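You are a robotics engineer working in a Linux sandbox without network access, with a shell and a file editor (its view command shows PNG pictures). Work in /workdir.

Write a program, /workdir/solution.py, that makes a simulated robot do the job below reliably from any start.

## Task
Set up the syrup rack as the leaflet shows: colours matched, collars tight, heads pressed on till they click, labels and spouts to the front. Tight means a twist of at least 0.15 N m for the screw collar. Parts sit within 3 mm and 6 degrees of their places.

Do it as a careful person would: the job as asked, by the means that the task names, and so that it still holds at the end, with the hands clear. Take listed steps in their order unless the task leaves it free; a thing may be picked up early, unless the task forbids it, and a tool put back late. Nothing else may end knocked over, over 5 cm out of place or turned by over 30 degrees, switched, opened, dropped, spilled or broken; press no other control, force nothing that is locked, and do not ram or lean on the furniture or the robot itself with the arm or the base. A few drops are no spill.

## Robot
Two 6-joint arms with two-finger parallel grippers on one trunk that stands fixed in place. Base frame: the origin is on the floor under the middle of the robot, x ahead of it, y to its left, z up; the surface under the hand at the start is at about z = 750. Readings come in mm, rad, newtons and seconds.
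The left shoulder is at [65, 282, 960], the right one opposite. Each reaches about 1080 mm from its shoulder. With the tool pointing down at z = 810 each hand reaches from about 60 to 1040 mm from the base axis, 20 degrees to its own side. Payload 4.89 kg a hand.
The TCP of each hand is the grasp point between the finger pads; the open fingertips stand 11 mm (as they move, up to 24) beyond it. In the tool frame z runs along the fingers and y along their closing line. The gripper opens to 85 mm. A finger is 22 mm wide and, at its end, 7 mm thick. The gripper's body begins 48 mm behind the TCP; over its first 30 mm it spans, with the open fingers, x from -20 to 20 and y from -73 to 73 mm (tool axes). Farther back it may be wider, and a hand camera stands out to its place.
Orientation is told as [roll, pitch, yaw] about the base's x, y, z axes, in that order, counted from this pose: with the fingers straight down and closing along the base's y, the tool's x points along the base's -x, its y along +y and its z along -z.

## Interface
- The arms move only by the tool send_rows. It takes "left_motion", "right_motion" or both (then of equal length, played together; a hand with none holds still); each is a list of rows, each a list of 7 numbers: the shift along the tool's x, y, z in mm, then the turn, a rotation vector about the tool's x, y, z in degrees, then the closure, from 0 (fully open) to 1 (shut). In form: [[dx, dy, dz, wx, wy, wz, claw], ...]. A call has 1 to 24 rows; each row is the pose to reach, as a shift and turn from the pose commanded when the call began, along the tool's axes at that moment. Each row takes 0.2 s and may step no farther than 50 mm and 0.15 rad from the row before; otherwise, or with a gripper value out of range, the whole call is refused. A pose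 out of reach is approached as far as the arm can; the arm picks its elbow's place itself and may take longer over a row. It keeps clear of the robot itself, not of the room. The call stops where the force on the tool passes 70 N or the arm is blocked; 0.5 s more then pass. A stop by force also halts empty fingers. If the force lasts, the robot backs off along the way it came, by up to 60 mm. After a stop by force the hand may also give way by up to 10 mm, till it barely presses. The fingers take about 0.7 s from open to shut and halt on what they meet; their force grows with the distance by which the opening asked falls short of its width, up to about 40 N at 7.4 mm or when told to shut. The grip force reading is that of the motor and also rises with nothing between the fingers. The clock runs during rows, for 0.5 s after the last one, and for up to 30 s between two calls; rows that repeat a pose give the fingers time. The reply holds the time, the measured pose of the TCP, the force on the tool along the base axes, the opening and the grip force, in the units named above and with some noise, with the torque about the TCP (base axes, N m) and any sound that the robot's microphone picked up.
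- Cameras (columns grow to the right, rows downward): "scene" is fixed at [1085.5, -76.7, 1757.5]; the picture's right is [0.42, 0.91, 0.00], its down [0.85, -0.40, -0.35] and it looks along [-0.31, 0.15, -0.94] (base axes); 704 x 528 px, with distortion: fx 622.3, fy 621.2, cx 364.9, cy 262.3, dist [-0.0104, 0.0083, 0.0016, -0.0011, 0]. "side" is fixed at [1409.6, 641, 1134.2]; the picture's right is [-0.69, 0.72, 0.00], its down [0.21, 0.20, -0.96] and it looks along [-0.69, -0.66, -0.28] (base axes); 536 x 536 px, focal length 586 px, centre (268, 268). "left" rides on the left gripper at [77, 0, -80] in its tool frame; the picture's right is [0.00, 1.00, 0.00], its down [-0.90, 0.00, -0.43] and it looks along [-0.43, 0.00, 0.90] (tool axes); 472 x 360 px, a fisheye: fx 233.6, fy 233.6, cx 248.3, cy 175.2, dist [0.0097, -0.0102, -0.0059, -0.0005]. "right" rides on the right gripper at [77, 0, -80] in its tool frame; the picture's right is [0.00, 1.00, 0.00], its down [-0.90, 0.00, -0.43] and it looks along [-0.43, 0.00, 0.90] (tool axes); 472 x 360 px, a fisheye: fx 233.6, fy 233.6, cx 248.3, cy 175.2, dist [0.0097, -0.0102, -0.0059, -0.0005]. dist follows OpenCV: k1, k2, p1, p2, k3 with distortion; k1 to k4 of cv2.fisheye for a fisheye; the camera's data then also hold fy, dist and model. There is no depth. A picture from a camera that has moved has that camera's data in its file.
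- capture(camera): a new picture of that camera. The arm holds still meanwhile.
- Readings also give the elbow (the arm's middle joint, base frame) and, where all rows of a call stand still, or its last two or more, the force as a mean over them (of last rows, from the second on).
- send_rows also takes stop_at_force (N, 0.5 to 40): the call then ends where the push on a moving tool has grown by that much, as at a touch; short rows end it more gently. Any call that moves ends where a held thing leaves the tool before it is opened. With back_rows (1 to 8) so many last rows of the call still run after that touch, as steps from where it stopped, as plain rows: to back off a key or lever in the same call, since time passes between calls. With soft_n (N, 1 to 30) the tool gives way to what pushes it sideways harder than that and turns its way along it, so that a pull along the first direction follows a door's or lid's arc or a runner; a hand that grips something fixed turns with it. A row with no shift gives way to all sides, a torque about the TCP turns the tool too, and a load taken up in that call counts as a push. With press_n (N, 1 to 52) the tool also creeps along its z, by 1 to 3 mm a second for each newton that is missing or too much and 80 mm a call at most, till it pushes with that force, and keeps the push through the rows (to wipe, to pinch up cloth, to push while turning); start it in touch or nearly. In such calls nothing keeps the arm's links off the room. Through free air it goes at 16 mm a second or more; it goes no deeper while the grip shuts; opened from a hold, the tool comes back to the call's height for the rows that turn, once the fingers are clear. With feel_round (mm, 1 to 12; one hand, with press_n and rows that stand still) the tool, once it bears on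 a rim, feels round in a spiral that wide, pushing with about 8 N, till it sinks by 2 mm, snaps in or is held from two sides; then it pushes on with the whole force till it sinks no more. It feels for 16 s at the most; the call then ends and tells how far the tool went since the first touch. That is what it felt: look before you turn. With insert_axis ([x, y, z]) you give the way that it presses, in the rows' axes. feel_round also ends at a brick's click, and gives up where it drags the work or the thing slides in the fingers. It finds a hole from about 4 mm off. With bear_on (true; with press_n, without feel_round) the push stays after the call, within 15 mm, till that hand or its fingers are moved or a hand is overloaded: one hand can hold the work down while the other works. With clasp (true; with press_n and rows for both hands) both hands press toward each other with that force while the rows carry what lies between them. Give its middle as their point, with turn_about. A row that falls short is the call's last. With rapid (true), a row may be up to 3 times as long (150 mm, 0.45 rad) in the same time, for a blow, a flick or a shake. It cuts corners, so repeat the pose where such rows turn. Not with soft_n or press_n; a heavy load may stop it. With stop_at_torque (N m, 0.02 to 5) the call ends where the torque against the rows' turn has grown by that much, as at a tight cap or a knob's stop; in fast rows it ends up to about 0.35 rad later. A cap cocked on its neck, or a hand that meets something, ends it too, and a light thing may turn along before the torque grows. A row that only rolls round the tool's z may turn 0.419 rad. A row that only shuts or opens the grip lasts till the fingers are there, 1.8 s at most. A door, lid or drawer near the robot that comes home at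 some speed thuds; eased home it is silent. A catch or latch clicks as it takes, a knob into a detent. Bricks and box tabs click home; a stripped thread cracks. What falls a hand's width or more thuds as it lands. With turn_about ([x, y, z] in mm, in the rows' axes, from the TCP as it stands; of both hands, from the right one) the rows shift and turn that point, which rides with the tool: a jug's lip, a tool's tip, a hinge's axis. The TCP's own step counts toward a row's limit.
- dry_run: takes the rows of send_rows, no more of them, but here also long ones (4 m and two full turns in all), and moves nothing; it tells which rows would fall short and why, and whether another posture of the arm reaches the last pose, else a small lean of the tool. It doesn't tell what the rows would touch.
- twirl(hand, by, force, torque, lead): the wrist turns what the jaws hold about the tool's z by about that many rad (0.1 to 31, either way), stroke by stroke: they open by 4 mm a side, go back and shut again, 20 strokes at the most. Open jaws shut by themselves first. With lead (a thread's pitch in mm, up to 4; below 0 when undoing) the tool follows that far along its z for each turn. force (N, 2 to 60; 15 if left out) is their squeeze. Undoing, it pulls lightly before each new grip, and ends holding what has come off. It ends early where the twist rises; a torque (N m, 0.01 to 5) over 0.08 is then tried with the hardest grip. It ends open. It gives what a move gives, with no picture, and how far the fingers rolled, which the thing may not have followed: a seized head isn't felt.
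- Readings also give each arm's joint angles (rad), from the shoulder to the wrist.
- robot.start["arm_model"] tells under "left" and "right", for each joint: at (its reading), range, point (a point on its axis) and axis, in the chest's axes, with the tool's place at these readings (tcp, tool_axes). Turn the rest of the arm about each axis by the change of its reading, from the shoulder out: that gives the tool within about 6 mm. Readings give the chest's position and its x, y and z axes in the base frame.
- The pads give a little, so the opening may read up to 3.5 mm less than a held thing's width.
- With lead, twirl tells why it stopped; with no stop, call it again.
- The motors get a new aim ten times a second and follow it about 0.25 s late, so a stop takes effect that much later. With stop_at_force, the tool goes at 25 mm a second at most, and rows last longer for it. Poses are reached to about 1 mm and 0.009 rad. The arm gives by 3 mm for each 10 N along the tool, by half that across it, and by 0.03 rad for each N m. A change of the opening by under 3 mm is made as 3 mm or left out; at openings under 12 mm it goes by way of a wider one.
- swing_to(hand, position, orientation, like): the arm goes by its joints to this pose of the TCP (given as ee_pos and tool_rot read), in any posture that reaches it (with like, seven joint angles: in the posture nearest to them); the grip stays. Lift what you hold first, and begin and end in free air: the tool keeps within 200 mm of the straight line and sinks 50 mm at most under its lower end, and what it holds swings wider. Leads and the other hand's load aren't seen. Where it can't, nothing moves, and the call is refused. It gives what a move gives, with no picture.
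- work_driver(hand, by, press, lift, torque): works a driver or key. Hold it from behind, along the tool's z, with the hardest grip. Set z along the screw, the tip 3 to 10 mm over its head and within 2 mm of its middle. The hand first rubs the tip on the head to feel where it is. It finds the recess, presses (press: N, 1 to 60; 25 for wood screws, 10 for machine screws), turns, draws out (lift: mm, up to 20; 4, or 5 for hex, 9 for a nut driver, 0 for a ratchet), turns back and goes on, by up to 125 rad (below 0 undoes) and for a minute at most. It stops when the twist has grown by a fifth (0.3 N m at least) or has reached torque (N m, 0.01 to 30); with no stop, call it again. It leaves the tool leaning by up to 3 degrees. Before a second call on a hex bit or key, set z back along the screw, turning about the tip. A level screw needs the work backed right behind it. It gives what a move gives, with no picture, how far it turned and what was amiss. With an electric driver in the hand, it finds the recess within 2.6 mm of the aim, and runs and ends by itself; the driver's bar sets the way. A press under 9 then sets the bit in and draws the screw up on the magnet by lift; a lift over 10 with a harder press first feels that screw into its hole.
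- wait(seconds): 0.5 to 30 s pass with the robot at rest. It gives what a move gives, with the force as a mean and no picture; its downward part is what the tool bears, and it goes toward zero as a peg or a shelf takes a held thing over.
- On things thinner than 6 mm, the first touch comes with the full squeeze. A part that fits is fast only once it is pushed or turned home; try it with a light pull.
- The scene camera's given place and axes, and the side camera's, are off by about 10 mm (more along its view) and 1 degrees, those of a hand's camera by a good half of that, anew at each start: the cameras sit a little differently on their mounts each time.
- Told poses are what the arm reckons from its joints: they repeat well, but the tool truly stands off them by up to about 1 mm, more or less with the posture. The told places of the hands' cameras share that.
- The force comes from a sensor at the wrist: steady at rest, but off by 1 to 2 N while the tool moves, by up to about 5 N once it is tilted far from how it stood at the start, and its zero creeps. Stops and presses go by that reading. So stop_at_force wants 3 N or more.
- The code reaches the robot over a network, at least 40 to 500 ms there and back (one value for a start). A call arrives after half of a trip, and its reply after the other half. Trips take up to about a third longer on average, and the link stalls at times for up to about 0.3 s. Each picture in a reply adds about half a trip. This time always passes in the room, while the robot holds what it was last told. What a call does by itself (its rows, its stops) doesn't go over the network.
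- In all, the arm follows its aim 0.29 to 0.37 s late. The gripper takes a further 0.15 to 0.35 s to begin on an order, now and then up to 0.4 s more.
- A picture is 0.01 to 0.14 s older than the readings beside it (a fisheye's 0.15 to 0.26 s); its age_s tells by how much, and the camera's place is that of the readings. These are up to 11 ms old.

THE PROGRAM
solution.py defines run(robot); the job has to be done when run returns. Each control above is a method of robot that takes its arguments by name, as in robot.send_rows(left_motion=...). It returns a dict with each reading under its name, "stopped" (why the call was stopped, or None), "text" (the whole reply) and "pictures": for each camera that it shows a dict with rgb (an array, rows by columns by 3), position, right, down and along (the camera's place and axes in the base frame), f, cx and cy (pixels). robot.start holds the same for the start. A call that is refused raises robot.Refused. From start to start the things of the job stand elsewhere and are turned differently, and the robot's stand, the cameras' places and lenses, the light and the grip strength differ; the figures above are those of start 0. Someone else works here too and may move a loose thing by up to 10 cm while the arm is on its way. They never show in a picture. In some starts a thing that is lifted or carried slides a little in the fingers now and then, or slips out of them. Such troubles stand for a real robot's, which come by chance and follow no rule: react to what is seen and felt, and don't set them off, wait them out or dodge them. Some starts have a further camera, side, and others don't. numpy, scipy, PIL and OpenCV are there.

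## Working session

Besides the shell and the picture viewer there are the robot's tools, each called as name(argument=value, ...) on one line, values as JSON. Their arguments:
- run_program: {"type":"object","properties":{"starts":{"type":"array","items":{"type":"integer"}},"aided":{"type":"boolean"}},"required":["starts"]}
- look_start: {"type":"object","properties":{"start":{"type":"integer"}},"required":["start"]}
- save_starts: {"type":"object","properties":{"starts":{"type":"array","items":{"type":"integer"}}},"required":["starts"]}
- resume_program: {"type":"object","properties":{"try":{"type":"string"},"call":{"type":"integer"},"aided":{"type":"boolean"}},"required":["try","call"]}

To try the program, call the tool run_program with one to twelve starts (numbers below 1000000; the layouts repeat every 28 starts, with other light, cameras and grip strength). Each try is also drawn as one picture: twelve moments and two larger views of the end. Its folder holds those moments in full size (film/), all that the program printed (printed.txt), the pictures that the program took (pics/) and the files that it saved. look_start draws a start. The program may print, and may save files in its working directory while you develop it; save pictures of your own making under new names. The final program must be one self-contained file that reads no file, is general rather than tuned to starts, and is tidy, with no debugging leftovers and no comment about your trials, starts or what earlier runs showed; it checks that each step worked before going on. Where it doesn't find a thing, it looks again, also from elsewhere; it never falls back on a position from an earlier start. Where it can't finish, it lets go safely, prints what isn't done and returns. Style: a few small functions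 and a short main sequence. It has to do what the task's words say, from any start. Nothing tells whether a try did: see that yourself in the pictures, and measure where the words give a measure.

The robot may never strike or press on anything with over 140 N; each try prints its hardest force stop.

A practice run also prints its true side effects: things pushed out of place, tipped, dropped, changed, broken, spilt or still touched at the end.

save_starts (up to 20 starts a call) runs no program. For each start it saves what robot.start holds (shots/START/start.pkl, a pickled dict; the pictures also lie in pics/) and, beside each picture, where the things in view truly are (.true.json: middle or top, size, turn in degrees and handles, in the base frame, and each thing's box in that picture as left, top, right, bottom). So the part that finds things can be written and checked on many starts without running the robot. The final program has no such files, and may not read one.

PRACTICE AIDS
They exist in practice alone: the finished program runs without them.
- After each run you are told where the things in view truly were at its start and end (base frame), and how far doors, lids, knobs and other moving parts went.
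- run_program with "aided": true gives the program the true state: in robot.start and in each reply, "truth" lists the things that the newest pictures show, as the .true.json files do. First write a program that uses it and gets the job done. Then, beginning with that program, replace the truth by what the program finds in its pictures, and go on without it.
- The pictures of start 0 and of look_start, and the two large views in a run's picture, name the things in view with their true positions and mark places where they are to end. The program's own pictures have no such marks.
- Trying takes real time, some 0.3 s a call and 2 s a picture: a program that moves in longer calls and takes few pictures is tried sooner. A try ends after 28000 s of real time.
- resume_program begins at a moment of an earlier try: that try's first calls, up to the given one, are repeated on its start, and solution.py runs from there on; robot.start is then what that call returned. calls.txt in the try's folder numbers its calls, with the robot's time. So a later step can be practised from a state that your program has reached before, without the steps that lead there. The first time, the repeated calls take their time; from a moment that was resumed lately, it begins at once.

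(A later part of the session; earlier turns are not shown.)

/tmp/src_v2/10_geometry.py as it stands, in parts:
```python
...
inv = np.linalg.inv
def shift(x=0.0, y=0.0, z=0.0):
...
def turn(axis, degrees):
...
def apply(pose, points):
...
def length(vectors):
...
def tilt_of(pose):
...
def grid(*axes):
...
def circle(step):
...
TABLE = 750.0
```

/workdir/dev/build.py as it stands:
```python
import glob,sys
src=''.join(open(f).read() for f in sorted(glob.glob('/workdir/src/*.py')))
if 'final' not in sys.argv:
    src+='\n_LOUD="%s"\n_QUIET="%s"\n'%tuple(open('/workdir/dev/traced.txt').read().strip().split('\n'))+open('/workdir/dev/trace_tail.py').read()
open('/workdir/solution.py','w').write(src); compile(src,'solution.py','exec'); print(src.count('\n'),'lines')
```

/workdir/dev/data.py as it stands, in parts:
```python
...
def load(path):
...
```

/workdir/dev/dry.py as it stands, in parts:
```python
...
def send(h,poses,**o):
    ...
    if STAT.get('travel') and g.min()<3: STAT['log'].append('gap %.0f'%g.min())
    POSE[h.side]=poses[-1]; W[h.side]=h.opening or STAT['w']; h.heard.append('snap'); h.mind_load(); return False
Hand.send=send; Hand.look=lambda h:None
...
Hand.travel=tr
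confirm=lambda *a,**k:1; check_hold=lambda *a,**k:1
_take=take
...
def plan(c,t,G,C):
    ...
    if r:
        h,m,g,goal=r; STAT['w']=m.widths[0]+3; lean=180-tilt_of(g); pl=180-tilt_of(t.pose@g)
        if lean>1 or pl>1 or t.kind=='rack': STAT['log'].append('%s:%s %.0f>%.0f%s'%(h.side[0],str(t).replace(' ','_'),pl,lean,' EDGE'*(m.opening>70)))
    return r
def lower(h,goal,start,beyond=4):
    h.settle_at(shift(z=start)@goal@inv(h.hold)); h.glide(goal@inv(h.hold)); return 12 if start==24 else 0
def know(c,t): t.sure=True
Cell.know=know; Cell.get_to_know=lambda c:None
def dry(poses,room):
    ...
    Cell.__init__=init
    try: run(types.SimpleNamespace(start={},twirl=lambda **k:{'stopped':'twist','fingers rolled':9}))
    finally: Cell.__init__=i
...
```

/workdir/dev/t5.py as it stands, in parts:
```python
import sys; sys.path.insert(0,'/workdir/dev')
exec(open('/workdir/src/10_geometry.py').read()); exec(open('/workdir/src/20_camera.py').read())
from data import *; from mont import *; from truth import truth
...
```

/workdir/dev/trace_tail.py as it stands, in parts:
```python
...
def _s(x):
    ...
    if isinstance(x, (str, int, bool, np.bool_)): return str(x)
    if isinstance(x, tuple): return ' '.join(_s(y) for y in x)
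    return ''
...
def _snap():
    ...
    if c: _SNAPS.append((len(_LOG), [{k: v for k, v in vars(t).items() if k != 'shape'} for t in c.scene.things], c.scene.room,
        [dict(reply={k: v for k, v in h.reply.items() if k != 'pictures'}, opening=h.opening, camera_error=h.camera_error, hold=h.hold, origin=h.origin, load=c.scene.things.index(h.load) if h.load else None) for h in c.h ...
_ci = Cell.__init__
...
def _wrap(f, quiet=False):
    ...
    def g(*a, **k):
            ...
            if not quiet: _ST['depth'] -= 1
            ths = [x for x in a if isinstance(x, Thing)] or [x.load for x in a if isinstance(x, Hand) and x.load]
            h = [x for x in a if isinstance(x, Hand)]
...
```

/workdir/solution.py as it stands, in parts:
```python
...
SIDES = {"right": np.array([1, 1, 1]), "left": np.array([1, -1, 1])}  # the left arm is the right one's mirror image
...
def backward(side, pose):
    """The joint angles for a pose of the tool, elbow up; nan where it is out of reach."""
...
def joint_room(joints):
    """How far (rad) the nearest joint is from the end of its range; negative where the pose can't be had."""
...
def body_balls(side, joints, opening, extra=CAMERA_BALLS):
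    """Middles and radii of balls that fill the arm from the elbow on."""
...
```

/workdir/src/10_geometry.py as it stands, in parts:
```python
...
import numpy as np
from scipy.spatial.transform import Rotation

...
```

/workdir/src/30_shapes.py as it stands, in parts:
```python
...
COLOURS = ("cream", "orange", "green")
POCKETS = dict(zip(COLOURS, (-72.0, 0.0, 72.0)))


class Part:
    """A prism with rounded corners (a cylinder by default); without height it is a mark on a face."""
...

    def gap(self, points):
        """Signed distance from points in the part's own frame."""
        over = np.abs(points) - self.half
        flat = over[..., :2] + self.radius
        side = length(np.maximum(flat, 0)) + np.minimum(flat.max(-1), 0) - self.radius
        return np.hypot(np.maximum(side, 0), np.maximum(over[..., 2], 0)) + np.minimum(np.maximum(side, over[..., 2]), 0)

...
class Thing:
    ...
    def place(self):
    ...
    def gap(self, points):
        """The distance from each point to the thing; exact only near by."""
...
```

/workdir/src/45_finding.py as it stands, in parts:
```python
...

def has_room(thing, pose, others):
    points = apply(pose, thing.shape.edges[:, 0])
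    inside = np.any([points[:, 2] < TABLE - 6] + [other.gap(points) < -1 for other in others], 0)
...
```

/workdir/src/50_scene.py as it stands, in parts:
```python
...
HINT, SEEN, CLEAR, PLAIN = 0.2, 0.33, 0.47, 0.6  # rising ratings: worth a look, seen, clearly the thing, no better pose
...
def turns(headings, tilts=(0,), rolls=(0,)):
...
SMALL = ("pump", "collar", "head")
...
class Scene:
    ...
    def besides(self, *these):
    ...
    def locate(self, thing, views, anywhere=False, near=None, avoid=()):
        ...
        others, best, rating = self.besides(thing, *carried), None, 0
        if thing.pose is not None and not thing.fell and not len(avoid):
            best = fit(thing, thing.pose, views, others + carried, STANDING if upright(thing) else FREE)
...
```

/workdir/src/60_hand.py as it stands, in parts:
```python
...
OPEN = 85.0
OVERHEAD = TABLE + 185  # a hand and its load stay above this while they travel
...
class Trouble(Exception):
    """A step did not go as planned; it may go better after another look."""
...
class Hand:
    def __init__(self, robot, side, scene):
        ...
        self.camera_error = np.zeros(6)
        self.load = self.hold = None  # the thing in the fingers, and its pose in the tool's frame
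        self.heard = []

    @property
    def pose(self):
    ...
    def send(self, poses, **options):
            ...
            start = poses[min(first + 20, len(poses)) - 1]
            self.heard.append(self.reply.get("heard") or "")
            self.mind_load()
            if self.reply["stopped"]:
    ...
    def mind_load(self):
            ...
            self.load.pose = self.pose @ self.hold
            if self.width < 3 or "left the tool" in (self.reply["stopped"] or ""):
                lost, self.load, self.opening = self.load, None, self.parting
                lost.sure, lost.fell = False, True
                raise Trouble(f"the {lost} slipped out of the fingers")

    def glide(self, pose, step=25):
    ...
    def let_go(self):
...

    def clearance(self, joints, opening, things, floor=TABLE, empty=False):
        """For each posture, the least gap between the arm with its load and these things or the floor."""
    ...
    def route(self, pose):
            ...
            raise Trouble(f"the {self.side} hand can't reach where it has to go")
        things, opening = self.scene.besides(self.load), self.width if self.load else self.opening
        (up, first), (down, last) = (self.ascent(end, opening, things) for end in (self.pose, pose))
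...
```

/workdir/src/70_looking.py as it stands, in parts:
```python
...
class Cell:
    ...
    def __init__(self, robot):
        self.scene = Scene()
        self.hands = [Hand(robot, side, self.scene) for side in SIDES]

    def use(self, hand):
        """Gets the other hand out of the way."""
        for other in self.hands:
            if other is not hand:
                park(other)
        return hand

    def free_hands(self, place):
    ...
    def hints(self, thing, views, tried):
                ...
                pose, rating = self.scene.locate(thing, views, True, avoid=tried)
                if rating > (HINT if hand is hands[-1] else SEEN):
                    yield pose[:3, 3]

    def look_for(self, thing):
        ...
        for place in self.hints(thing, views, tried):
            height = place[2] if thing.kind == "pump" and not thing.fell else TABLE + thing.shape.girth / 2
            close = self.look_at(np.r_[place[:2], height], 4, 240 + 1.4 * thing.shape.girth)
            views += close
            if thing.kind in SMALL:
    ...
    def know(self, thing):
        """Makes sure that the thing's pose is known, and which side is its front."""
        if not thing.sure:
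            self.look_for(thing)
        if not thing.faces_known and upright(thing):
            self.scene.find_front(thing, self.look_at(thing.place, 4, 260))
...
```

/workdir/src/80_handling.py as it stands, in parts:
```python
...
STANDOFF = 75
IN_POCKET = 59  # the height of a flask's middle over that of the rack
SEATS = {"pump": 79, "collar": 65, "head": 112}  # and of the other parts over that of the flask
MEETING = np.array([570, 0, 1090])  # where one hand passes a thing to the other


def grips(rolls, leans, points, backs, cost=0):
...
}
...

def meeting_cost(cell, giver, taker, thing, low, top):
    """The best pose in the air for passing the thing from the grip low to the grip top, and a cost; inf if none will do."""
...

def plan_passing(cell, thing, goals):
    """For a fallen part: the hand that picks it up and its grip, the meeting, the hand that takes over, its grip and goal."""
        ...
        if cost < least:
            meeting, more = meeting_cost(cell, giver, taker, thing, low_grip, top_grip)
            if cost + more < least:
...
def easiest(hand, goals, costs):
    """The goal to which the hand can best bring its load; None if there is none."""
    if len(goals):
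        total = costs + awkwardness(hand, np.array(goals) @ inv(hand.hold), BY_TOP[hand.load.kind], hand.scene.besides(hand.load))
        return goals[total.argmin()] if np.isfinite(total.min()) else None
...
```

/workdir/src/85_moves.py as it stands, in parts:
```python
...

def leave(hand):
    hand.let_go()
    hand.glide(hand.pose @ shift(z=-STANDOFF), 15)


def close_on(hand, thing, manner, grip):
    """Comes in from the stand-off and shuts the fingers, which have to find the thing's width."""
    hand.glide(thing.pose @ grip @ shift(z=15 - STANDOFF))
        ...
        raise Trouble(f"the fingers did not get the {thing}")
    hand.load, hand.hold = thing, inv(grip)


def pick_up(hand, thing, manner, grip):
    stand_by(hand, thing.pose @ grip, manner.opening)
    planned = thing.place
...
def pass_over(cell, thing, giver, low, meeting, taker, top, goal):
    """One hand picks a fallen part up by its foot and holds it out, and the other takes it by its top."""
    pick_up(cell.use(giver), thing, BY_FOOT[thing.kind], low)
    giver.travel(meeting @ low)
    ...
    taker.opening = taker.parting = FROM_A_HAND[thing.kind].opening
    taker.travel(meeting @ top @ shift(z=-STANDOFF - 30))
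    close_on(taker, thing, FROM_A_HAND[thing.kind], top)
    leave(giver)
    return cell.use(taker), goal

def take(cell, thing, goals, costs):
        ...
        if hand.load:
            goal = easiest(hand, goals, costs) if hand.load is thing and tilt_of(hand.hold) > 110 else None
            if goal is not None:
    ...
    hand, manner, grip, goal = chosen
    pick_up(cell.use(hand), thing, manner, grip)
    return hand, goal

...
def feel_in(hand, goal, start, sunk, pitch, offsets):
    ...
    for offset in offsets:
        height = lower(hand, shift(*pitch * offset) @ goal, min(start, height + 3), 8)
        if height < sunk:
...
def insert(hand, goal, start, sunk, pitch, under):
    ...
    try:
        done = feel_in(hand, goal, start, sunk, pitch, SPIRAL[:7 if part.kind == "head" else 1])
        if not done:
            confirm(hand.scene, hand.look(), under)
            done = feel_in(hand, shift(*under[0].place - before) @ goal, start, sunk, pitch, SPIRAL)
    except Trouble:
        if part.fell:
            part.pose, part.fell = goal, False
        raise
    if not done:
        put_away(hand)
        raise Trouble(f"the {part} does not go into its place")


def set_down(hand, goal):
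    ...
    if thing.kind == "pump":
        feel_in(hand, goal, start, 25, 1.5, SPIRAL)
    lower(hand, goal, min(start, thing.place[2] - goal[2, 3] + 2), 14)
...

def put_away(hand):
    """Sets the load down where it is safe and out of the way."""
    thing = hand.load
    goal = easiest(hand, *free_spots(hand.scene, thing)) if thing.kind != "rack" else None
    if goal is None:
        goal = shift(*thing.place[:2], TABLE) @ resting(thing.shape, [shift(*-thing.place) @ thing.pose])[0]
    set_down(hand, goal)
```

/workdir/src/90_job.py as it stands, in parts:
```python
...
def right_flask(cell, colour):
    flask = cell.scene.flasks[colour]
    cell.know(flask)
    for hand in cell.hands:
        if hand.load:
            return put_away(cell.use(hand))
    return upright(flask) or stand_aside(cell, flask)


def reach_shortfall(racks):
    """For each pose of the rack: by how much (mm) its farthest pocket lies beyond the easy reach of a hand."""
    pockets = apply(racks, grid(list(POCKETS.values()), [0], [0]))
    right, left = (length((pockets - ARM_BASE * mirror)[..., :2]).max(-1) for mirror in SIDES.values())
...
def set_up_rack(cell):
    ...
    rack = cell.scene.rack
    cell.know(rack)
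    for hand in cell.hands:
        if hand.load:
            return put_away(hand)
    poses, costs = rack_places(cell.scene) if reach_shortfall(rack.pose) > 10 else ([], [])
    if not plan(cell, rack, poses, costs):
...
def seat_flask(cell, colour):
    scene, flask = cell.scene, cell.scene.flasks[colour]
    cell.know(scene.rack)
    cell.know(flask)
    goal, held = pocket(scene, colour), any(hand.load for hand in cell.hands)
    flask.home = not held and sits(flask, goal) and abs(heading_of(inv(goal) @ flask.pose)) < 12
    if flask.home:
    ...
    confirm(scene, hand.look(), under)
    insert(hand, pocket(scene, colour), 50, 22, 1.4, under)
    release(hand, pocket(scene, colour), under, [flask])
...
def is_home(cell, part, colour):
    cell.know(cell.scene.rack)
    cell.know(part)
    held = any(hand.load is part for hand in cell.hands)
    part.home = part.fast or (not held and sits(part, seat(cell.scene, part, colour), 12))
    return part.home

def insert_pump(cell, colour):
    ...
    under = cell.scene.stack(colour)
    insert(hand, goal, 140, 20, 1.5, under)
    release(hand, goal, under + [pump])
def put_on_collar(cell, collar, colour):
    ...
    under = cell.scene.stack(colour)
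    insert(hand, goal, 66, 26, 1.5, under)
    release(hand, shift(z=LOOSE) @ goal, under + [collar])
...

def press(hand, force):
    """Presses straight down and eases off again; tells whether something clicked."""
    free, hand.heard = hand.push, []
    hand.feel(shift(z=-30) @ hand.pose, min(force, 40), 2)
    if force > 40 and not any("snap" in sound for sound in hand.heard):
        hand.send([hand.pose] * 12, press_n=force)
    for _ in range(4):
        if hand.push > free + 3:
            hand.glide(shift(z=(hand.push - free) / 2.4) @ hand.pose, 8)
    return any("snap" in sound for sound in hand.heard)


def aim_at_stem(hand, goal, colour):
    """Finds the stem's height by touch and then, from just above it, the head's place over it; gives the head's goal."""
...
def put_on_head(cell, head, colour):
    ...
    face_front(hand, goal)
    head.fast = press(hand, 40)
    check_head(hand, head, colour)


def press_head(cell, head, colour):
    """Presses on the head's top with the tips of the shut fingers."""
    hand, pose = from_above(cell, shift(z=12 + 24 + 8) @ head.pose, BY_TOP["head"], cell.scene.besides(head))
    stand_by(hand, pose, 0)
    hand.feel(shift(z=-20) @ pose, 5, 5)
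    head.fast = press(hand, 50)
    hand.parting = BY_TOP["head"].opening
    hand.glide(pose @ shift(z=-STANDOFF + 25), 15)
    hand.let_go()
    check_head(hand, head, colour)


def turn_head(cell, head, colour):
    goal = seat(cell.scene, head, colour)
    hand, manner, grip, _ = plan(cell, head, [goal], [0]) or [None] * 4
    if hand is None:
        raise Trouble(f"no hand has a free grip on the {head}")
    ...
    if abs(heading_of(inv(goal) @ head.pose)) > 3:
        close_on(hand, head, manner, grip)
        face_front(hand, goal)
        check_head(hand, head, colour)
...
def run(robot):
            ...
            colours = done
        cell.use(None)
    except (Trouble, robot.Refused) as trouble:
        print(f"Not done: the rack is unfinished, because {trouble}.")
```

```bash
cd /workdir && grep -h " lower " runs/015_start*/trace.txt | awk '{for(i=1;i<=NF;i++) if($i=="->"){print $(i-2), $(i+1)}}' | awk '$1==38||$1==130||$1==58||$1==12||$1==18{a[$1]=a[$1]" "int($2*2)/2} END{for(k in a) print k":",a[k]}'
python3 - <<'E'
def sub(f,a,b):
    s=open(f).read(); assert s.count(a)==1,(f,a,s.count(a)); open(f,'w').write(s.replace(a,b))
import os; os.chdir('/workdir')
H='src/60_hand.py'
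sub(H,'''        self.load = self.hold = None  # the thing in the fingers, and its pose in the tool's frame
        self.heard = []
''','''        self.load = self.hold = None  # the thing in the fingers, and its pose in the tool's frame
        self.origin = self.goal = None  # where that was taken from, and where it is to go
        self.other = None
''')
sub(H,'''            self.heard.append(self.reply.get("heard") or "")
''','')
sub(H,'''            if self.width < 3 or "left the tool" in (self.reply["stopped"] or ""):
                lost, self.load, self.opening = self.load, None, self.parting
                lost.sure, lost.fell = False, True
''','''            self.load.fast |= self.load.kind == "head" and "snap" in (self.reply.get("heard") or "")
            if self.width < 3 or "left the tool" in (self.reply["stopped"] or ""):
                lost, self.load, self.opening = self.load, None, self.parting
                over_goal = length((lost.place - self.goal[:3, 3])[:2]) < 15
                lost.pose = self.goal if over_goal else shift(z=TABLE + 20 - lost.place[2]) @ lost.pose
                lost.sure, lost.fell = lost.fast, not lost.fast
''')
sub(H,'''    def clearance(self, joints''','''    def gap(self, points):
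        """The distance from each point to this arm."""
        middles, radii = body_balls(self.side, backward(self.side, self.pose), self.width)
        return (cdist(points.reshape(-1, 3), middles) - radii).min(1).reshape(points.shape[:-1])

    def clearance(self, joints''')
sub(H,'things, opening = self.scene.besides(self.load), self.width','things, opening = [self.other, *self.scene.besides(self.load)], self.width')
sub('src/10_geometry.py','from scipy.spatial.transform','from scipy.spatial.distance import cdist\nfrom scipy.spatial.transform')
S='src/50_scene.py'
sub(S,'if thing.pose is not None and not thing.fell and not len(avoid):','if thing.pose is not None and not avoid:')
sub('src/30_shapes.py','''POCKETS = dict(zip(COLOURS, (-72.0, 0.0, 72.0)))
''','''POCKETS = dict(zip(COLOURS, (-72.0, 0.0, 72.0)))
IN_POCKET = 59  # the height of a flask's middle over that of the rack
SEATS = {"pump": 79, "collar": 65, "head": 112}  # and of the other parts over that of the flask
''')
sub('src/45_finding.py','''def has_room(thing, pose, others):
''','''def in_pocket(pose, rack):
    return rack.kind == "rack" and length(apply(rack.pose, grid(list(POCKETS.values()), [0], [IN_POCKET])) - pose[:3, 3]).min() < 6


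def has_room(thing, pose, others):
    others = [other for other in others if not in_pocket(pose, other)]
''')
L='src/70_looking.py'
sub(L,'''        self.hands = [Hand(robot, side, self.scene) for side in SIDES]
''','''        self.hands = right, left = [Hand(robot, side, self.scene) for side in SIDES]
        right.other, left.other = left, right

    def holds(self, thing):
        return any(hand.load is thing for hand in self.hands)
''')
sub(L,'''        for other in self.hands:
            if other is not hand:
                park(other)
        return hand
''','''        park(hand.other)
        return hand
''')
sub(L,'''                if rating > (HINT if hand is hands[-1] else SEEN):
                    yield pose[:3, 3]
''','''                if rating < (HINT if hand is hands[-1] else SEEN):
                    break
                yield pose[:3, 3]
''')
sub(L,'''            height = place[2] if thing.kind == "pump" and not thing.fell else TABLE + thing.shape.girth / 2
            close = self.look_at(np.r_[place[:2], height], 4, 240 + 1.4 * thing.shape.girth)
''','''            close = self.look_at(place, 4, 240 + 1.4 * thing.shape.girth)
''')
sub(L,'''        if not thing.sure:
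            self.look_for(thing)
''','''        if self.holds(thing):
            return
        if not thing.sure:
            self.look_for(thing)
''')
G='src/80_handling.py'
sub(G,'''IN_POCKET = 59  # the height of a flask's middle over that of the rack
SEATS = {"pump": 79, "collar": 65, "head": 112}  # and of the other parts over that of the flask
MEETING = np.array([570, 0, 1090])  # where one hand passes a thing to the other
''','''MEETING = np.array([570, 0, 1090])  # where one hand passes a thing to the other
APART = 130  # how far off the hands keep before and after that
''')
s=open(G).read(); a=s.index('def meeting_cost'); b=s.index('def plan_passing')
s=s[:a]+'''def meeting_cost(cell, thing, giver, low, taker, top):
    """The best pose in the air for passing the thing from the grip low to the grip top, and a cost; inf if none will do."""
    poses = np.array([shift(*MEETING) @ turn(X, slant * SIDES[taker.side][1]) @ spin for slant in (0, 30, 50) for spin in turns(circle(20))])
    backs = np.array([shift(z=-back) for back in (0, 12, 30, 70, APART)])
    parties = [(hand, manner, backward(hand.side, (poses @ grip)[:, None] @ backs))
               for hand, manner, grip in ((giver, BY_FOOT[thing.kind], low), (taker, FROM_A_HAND[thing.kind], top))]
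    room = np.min([joint_room(joints).min(1) * (np.ptp(joints, axis=1).max(1) < 1) for *_, joints in parties], 0)
    best, least = None, np.inf
    for k in [k for k in np.argsort(-room)[:4] if room[k] > 0.1]:
        gaps = []
        for (holder, held, still), (hand, manner, moving) in (parties, parties[::-1]):
            these, radii = body_balls(holder.side, still[k, 0], np.mean(held.widths))
            those, also = body_balls(hand.side, moving[k], manner.opening)
            gaps += [(length(those[..., None, :] - these) - radii - also[:, None]).min(),
                     hand.clearance(moving[k], OPEN, cell.scene.besides(thing), OVERHEAD - 30).min()]
        cost = np.maximum(8 - min(gaps), 0) + np.maximum(0.5 - room[k], 0) * 5
        if min(gaps) > 2 and cost < least:
            best, least = poses[k], cost
    return best, least


'''+s[b:]
open(G,'w').write(s)
sub(G,'meeting_cost(cell, giver, taker, thing, low_grip, top_grip)','meeting_cost(cell, thing, giver, low_grip, taker, top_grip)')
sub(G,'''    if len(goals):
        total = costs + awk''','''    by_foot = hand.load.kind in SMALL and tilt_of(hand.hold) < 120
    if len(goals) and not by_foot:
        total = costs + awk''')
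M='src/85_moves.py'
sub(M,'''def leave(hand):
    hand.let_go()
    hand.glide(hand.pose @ shift(z=-STANDOFF), 15)


def close_on(hand, thing, manner, grip):
''','''def leave(hand, distance=STANDOFF):
    hand.let_go()
    hand.glide(hand.pose @ shift(z=-distance), 15)


def close_on(hand, thing, manner, grip, goal):
''')
sub(M,'''    hand.load, hand.hold = thing, inv(grip)


def pick_up(hand, thing, manner, grip):
''','''    hand.load, hand.hold, hand.origin, hand.goal = thing, inv(grip), thing.pose, goal


def pick_up(hand, thing, manner, grip, goal):
''')
sub(M,'''    close_on(hand, thing, manner, grip)
    hand.glide''','''    close_on(hand, thing, manner, grip, goal)
    hand.glide''')
sub(M,'BY_FOOT[thing.kind], low)','BY_FOOT[thing.kind], low, goal)')
sub(M,'''shift(z=-STANDOFF - 30))
    close_on(taker, thing, FROM_A_HAND[thing.kind], top)
    leave(giver)
''','''shift(z=-APART))
    close_on(taker, thing, FROM_A_HAND[thing.kind], top, goal)
    taker.origin = giver.origin
    leave(giver, APART)
''')
sub(M,'if hand.load is thing and tilt_of(hand.hold) > 110 else None','if hand.load is thing else None')
sub(M,'    pick_up(cell.use(hand), thing, manner, grip)\n','    pick_up(cell.use(hand), thing, manner, grip, goal)\n')
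sub(M,'min(start, height + 3), 8)','min(start, height + 3), 5.5)')
sub(M,'''    try:
        done = feel_in(hand, goal, start, sunk, pitch, SPIRAL[:7 if part.kind == "head" else 1])
        if not done:
            confirm(hand.scene, hand.look(), under)
            done = feel_in(hand, shift(*under[0].place - before) @ goal, start, sunk, pitch, SPIRAL)
    except Trouble:
        if part.fell:
            part.pose, part.fell = goal, False
        raise
    if not done:
        put_away(hand)
        raise Trouble(f"the {part} does not go into its place")
''','''    if not feel_in(hand, goal, start, sunk, pitch, SPIRAL[:7 if part.kind == "head" else 1]):
        confirm(hand.scene, hand.look(), under)
        if not feel_in(hand, shift(*under[0].place - before) @ goal, start, sunk, pitch, SPIRAL):
            put_away(hand)
            raise Trouble(f"the {part} does not go into its place")
''')
s=open(M).read(); a=s.index('def put_away')
s=s[:a]+'''def put_away(hand):
    """Sets the load down where it is safe and out of the way, or else where it came from."""
    thing = hand.load
    if thing.fast:
        return leave(hand)
    goal = easiest(hand, *free_spots(hand.scene, thing)) if thing.kind != "rack" else None
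    set_down(hand, hand.origin if goal is None else goal)


def empty_hands(cell, keep=None):
    for hand in cell.hands:
        if hand.load and (hand.load is not keep or keep.fast):
            put_away(cell.use(hand))
'''
open(M,'w').write(s)
sub(M,'''    for hand in cell.hands:
        if hand.load:
            goal = easiest(hand, goals, costs) if hand.load is thing else None
            if goal is not None:
                return cell.use(hand), goal
            put_away(cell.use(hand))
            raise Trouble(f"the {thing} has to be taken anew")
''','''    for hand in cell.hands:
        if hand.load is thing:
            goal = easiest(hand, goals, costs)
            if goal is None:
                put_away(cell.use(hand))
                raise Trouble(f"the {thing} has to be taken anew")
            hand.goal = goal
            return cell.use(hand), goal
''')
J='src/90_job.py'
sub(J,'''    cell.know(flask)
    for hand in cell.hands:
        if hand.load:
            return put_away(cell.use(hand))
''','''    empty_hands(cell)
    cell.know(flask)
''')
sub(J,'''    cell.know(rack)
    for hand in cell.hands:
        if hand.load:
            return put_away(hand)
''','''    empty_hands(cell)
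    cell.know(rack)
''')
sub(J,'''    cell.know(scene.rack)
    cell.know(flask)
    goal, held = pocket(scene, colour), any(hand.load for hand in cell.hands)
''','''    empty_hands(cell, flask)
    cell.know(scene.rack)
    cell.know(flask)
    goal, held = pocket(scene, colour), cell.holds(flask)
''')
sub(J,'''    cell.know(cell.scene.rack)
    cell.know(part)
    held = any(hand.load is part for hand in cell.hands)
    part.home = part.fast or (not held and sits(part, seat(cell.scene, part, colour), 12))
''','''    empty_hands(cell, part)
    cell.know(cell.scene.rack)
    cell.know(part)
    part.home = part.fast or (not cell.holds(part) and sits(part, seat(cell.scene, part, colour), 12))
''')
s=open(J).read(); a=s.index('def press(hand'); b=s.index('def aim_at_stem')
s=s[:a]+'''def press(hand, force):
    """Presses straight down and eases off again."""
    free = hand.push
    hand.feel(shift(z=-30) @ hand.pose, min(force, 40), 2)
    if force > 40:
        hand.send([hand.pose] * 8, press_n=force)
    for _ in range(4):
        if hand.push > free + 3:
            hand.glide(shift(z=(hand.push - free) / 2.4) @ hand.pose, 8)


'''+s[b:]
a=s.index('def press_head'); b=s.index('def turn_head')
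s=s[:a]+'''def press_head(cell, head, colour):
    """Presses on the head's top with the tips of the shut fingers, and feels whether it is then all the way down."""
    hand, home = from_above(cell, shift(z=12 + 24) @ seat(cell.scene, head, colour), BY_TOP["head"], cell.scene.besides(head))
    stand_by(hand, shift(z=-30 + ON_STEM) @ home, 0)
    for hard in (True, False):
        touched = hand.feel(shift(z=-5) @ home, 5, 2)
        if touched and hard:
            press(hand, 50)
            hand.glide(shift(z=5) @ hand.pose, 8)
    head.fast = touched and hand.pose[2, 3] - home[2, 3] < 2.5
    hand.glide(shift(z=STANDOFF - 15) @ home, 15)
    hand.spread(BY_TOP["head"].opening)
    check_head(hand, head, colour)


'''+s[b:]
open(J,'w').write(s)
sub(J,'    head.fast = press(hand, 40)\n','    press(hand, 40)\n')
sub(J,'        close_on(hand, head, manner, grip)\n','        close_on(hand, head, manner, grip, goal)\n')
sub(J,'''    for hand in cell.hands:
        if hand.load:
            put_away(cell.use(hand))
    return False
''','''    empty_hands(cell)
    return False
''')
sub(J,'''        cell.use(None)
''','''        for hand in cell.hands:
            park(hand)
''')
# dev
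sub('dev/trace_tail.py','origin=h.origin,','origin=h.origin, goal=h.goal, parting=h.parting,')
sub('dev/trace_tail.py',"ths = [x for x in a if isinstance(x, Thing)] or","ths = [x for x in a if isinstance(x, Thing)] or [x[-1 if x[0].kind == 'flask' else 0] for x in a if isinstance(x, list) and x and isinstance(x[0], Thing)] or")
sub('dev/trace_tail.py',"    if isinstance(x, tuple): return","    if isinstance(x, list) and x and isinstance(x[0], Thing): return '[%s+%d]' % (x[0], len(x) - 1)\n    if isinstance(x, tuple): return")
open('dev/traced.txt','w').write('right_flask stand_aside set_up_rack seat_flask insert_pump fit_collar put_on_collar tighten_collar fit_head put_on_head press_head turn_head set_down pass_over\nScene.find Scene.locate Scene.adopt Scene.find_front confirm sight_head aim_at_stem lower plan plan_passing take\n')
E
python3 dev/build.py; python3 -m pyflakes solution.py 2>&1 | head
```

```text
12.00:  6
18:  3 2 -2.5 2 0.5 0.5 2 0 0 7.5 0 8 0 0 1 1 8 -0.5 0 0 0 8 1.5 1 -3.5 -5.5 0 -0.5 -0.5 0 8 0 5 6 7.5 7.5 -0.5 1 4 1.5 7.5 1.5 5.5 0 1.5 8.5 4 2.5 1.5 1.5 -1 3.5 -7.5 10 -1 -1.5 -4.5 0 1.5 2.5 1 0.5 7 8
38:  23 3.5 3 -1.5 -2.5 6 0 -0.5 0 0 -0.5 -0.5 2.5 -3 -4 -5.5 -2 4.5 3 3.5 2 1 0 3.5 3 -0.5 0.5 4 -5.5 -1 1 -4 -2 -3 0 0 0 0 0 -0.5
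58:  5 5.5 4.5 13 5 10.5 4 5 5 12.5 13.5 4.5 15 13.5 13 15.5 15.5 15.5 5 4.5 4.5 14 5.5 13.5 4.5 5 14 15 5.5 15 13.5 15 16 15.5 15 5
130:  0 4.5 -1.5 -1 0 0 0.5 3.5 2.5 -1 3 2 -1 1 1.5 1 3.5 -1 0 2.5 0 -0.5 0.5 0.5 0 0.5 0.5 0 0 -0.5 0.5 2 2.5 -1 0.5 0 0
1738 lines
python3.13: No module named pyflakes
```

```bash
cd /workdir && python3 - <<'E'
def sub(f,a,b):
    s=open(f).read(); assert s.count(a)==1,(f,a,s.count(a)); open(f,'w').write(s.replace(a,b))
J='src/90_job.py'
sub(J,'stand_by(hand, shift(z=-30 + ON_STEM) @ home, 0)','stand_by(hand, home, 0)')
sub(J,'hand.feel(shift(z=-5) @ home, 5, 2)','hand.feel(shift(z=-5) @ home, 5)')
sub(J,'50, 22, 1.4, under','50, 24, 1.4, under')
sub(J,'140, 20, 1.5, under','140, 30, 1.5, under')
sub(J,'66, 26, 1.5, under','66, 30, 1.5, under')
sub('src/85_moves.py','start, 25, 1.5, SPIRAL','start, 30, 1.5, SPIRAL')
D='dev/dry.py'
sub(D,"h.heard.append('snap'); h.mind_load()","h.reply={'stopped':None,'heard':'snap' if o.get('stop_at_force')==40 else ''}; h.mind_load()")
sub(D,"confirm=lambda *a,**k:1; check_hold=lambda *a,**k:1","confirm=lambda *a,**k:1; sight_head=lambda *a,**k:1; refit=lambda *a:(np.eye(4),1)")
sub(D,"return 12 if start==24 else 0","return 11 if start==26 else 0")
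sub(D,"run(types.SimpleNamespace(start={},","run(types.SimpleNamespace(start={},Refused=KeyError,")
sub(D,"""    if r:
        h,m,g,goal=r;""","""    if r:
        h,m,g,goal=r; STAT['h']=h;""")
sub(D,"def know(c,t)","""_co=close_on
def close_on(h,t,m,g,goal): STAT['w']=m.widths[0]+3; _co(h,t,m,g,goal)
def know(c,t)""")
E
cat dev/par.sh; time dev/par.sh dev/dry.py 2>&1 | cut -c1-330
```

```text
#!/bin/bash
cd /workdir; export OMP_NUM_THREADS=1 OPENBLAS_NUM_THREADS=1; f=$1; shift
python3 $f 0 "$@" > /tmp/a.txt 2>&1 & python3 $f 1 "$@" > /tmp/b.txt 2>&1; wait; cat /tmp/a.txt /tmp/b.txt | tr -s ' '
0 | 10s | rows | 2302 | rack | 72.0 | r:orange_flask 20>60 | r:rack 0>0 | l:cream_pump 10>10
2 | 10s | rows | 2117 | rack | 54.0 | r:rack 0>0
4 | 9s | rows | 2112 | rack | 51.0 | r:rack 0>0
6 | 9s | rows | 2163 | rack | 0.0 | l:orange_pump 10>10 | l:cream_head 10>10
8 | 11s | rows | 2184 | rack | 45.0 | r:rack 0>0
10 | 13s | rows | 2446 | rack | 116.0 | r:cream_flask 9>15 | r:green_flask 46>45 | l:rack 0>0 | r:orange_flask 15>15
12 | 13s | rows | 2388 | rack | 0.0 | r:cream_flask 45>45 | r:green_flask 46>45
14 | 15s | rows | 2464 | rack | 0.0 | r:cream_flask 32>45 | l:orange_flask 6>30 | r:green_flask 47>45
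16 | 6s | rows | 2013 | rack | 0.0
20 | 9s | rows | 2135 | rack | 43.0 | r:rack 0>0 | l:cream_pump 10>10 | l:cream_head 20>20
22 | 13s | rows | 2481 | rack | 34.0 | r:orange_flask 46>45 | l:green_flask 31>30 | r:rack 0>0 | r:cream_flask 15>15 | l:green_head 20>20
25 | 11s | rows | 2341 | rack | 23.0 | r:orange_flask 45>45 | r:rack 0>0 | l:green_head 10>10
27 | 8s | rows | 2088 | rack | 0.0 | r:orange_flask 22>60
1 | 8s | rows | 2064 | rack | 0.0 | r:orange_flask 5>0
3 | 12s | rows | 2449 | rack | 40.0 | r:orange_flask 47>45 | r:green_flask 47>45 | r:rack 0>0 | l:cream_pump 10>10 | l:orange_pump 10>10 | l:green_head 10>10
5 | 9s | rows | 2118 | rack | 0.0 | l:green_head 30>30
7 | 9s | rows | 2197 | rack | 45.0 | r:green_flask 46>45 | r:rack 0>0
9 | 6s | rows | 1994 | rack | 0.0
11 | 10s | rows | 2262 | rack | 0.0 | r:orange_flask 12>0 | r:green_flask 31>60 | l:cream_head 20>20
13 | 8s | rows | 2204 | rack | 23.0 | r:rack 0>0 | l:cream_pump 10>10 | l:green_head 10>10
15 | 9s | rows | 2159 | rack | 0.0 | r:cream_flask 37>30
19 | 7s | rows | 2136 | rack | 0.0 | r:green_flask 10>90 EDGE | l:green_head 20>20
21 | 10s | rows | 2280 | rack | 11.0 | r:green_flask 47>45 | r:rack 0>0 | l:cream_pump 10>10
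23 | 14s | rows | 2431 | rack | 36.0 | r:cream_flask 21>75 EDGE | r:orange_flask 33>45 | r:rack 0>0
26 | 11s | rows | 2138 | rack | 36.0 | r:orange_flask 15>75 | r:rack 0>0 | l:cream_pump 10>10 | l:cream_head 10>10
real	2m16.889s
user	3m58.836s
sys	0m3.741s
```

```bash
cd /workdir && python3 dev/build.py && rm -rf /tmp/src_v3 && cp -r src /tmp/src_v3
```

```text
1738 lines
```

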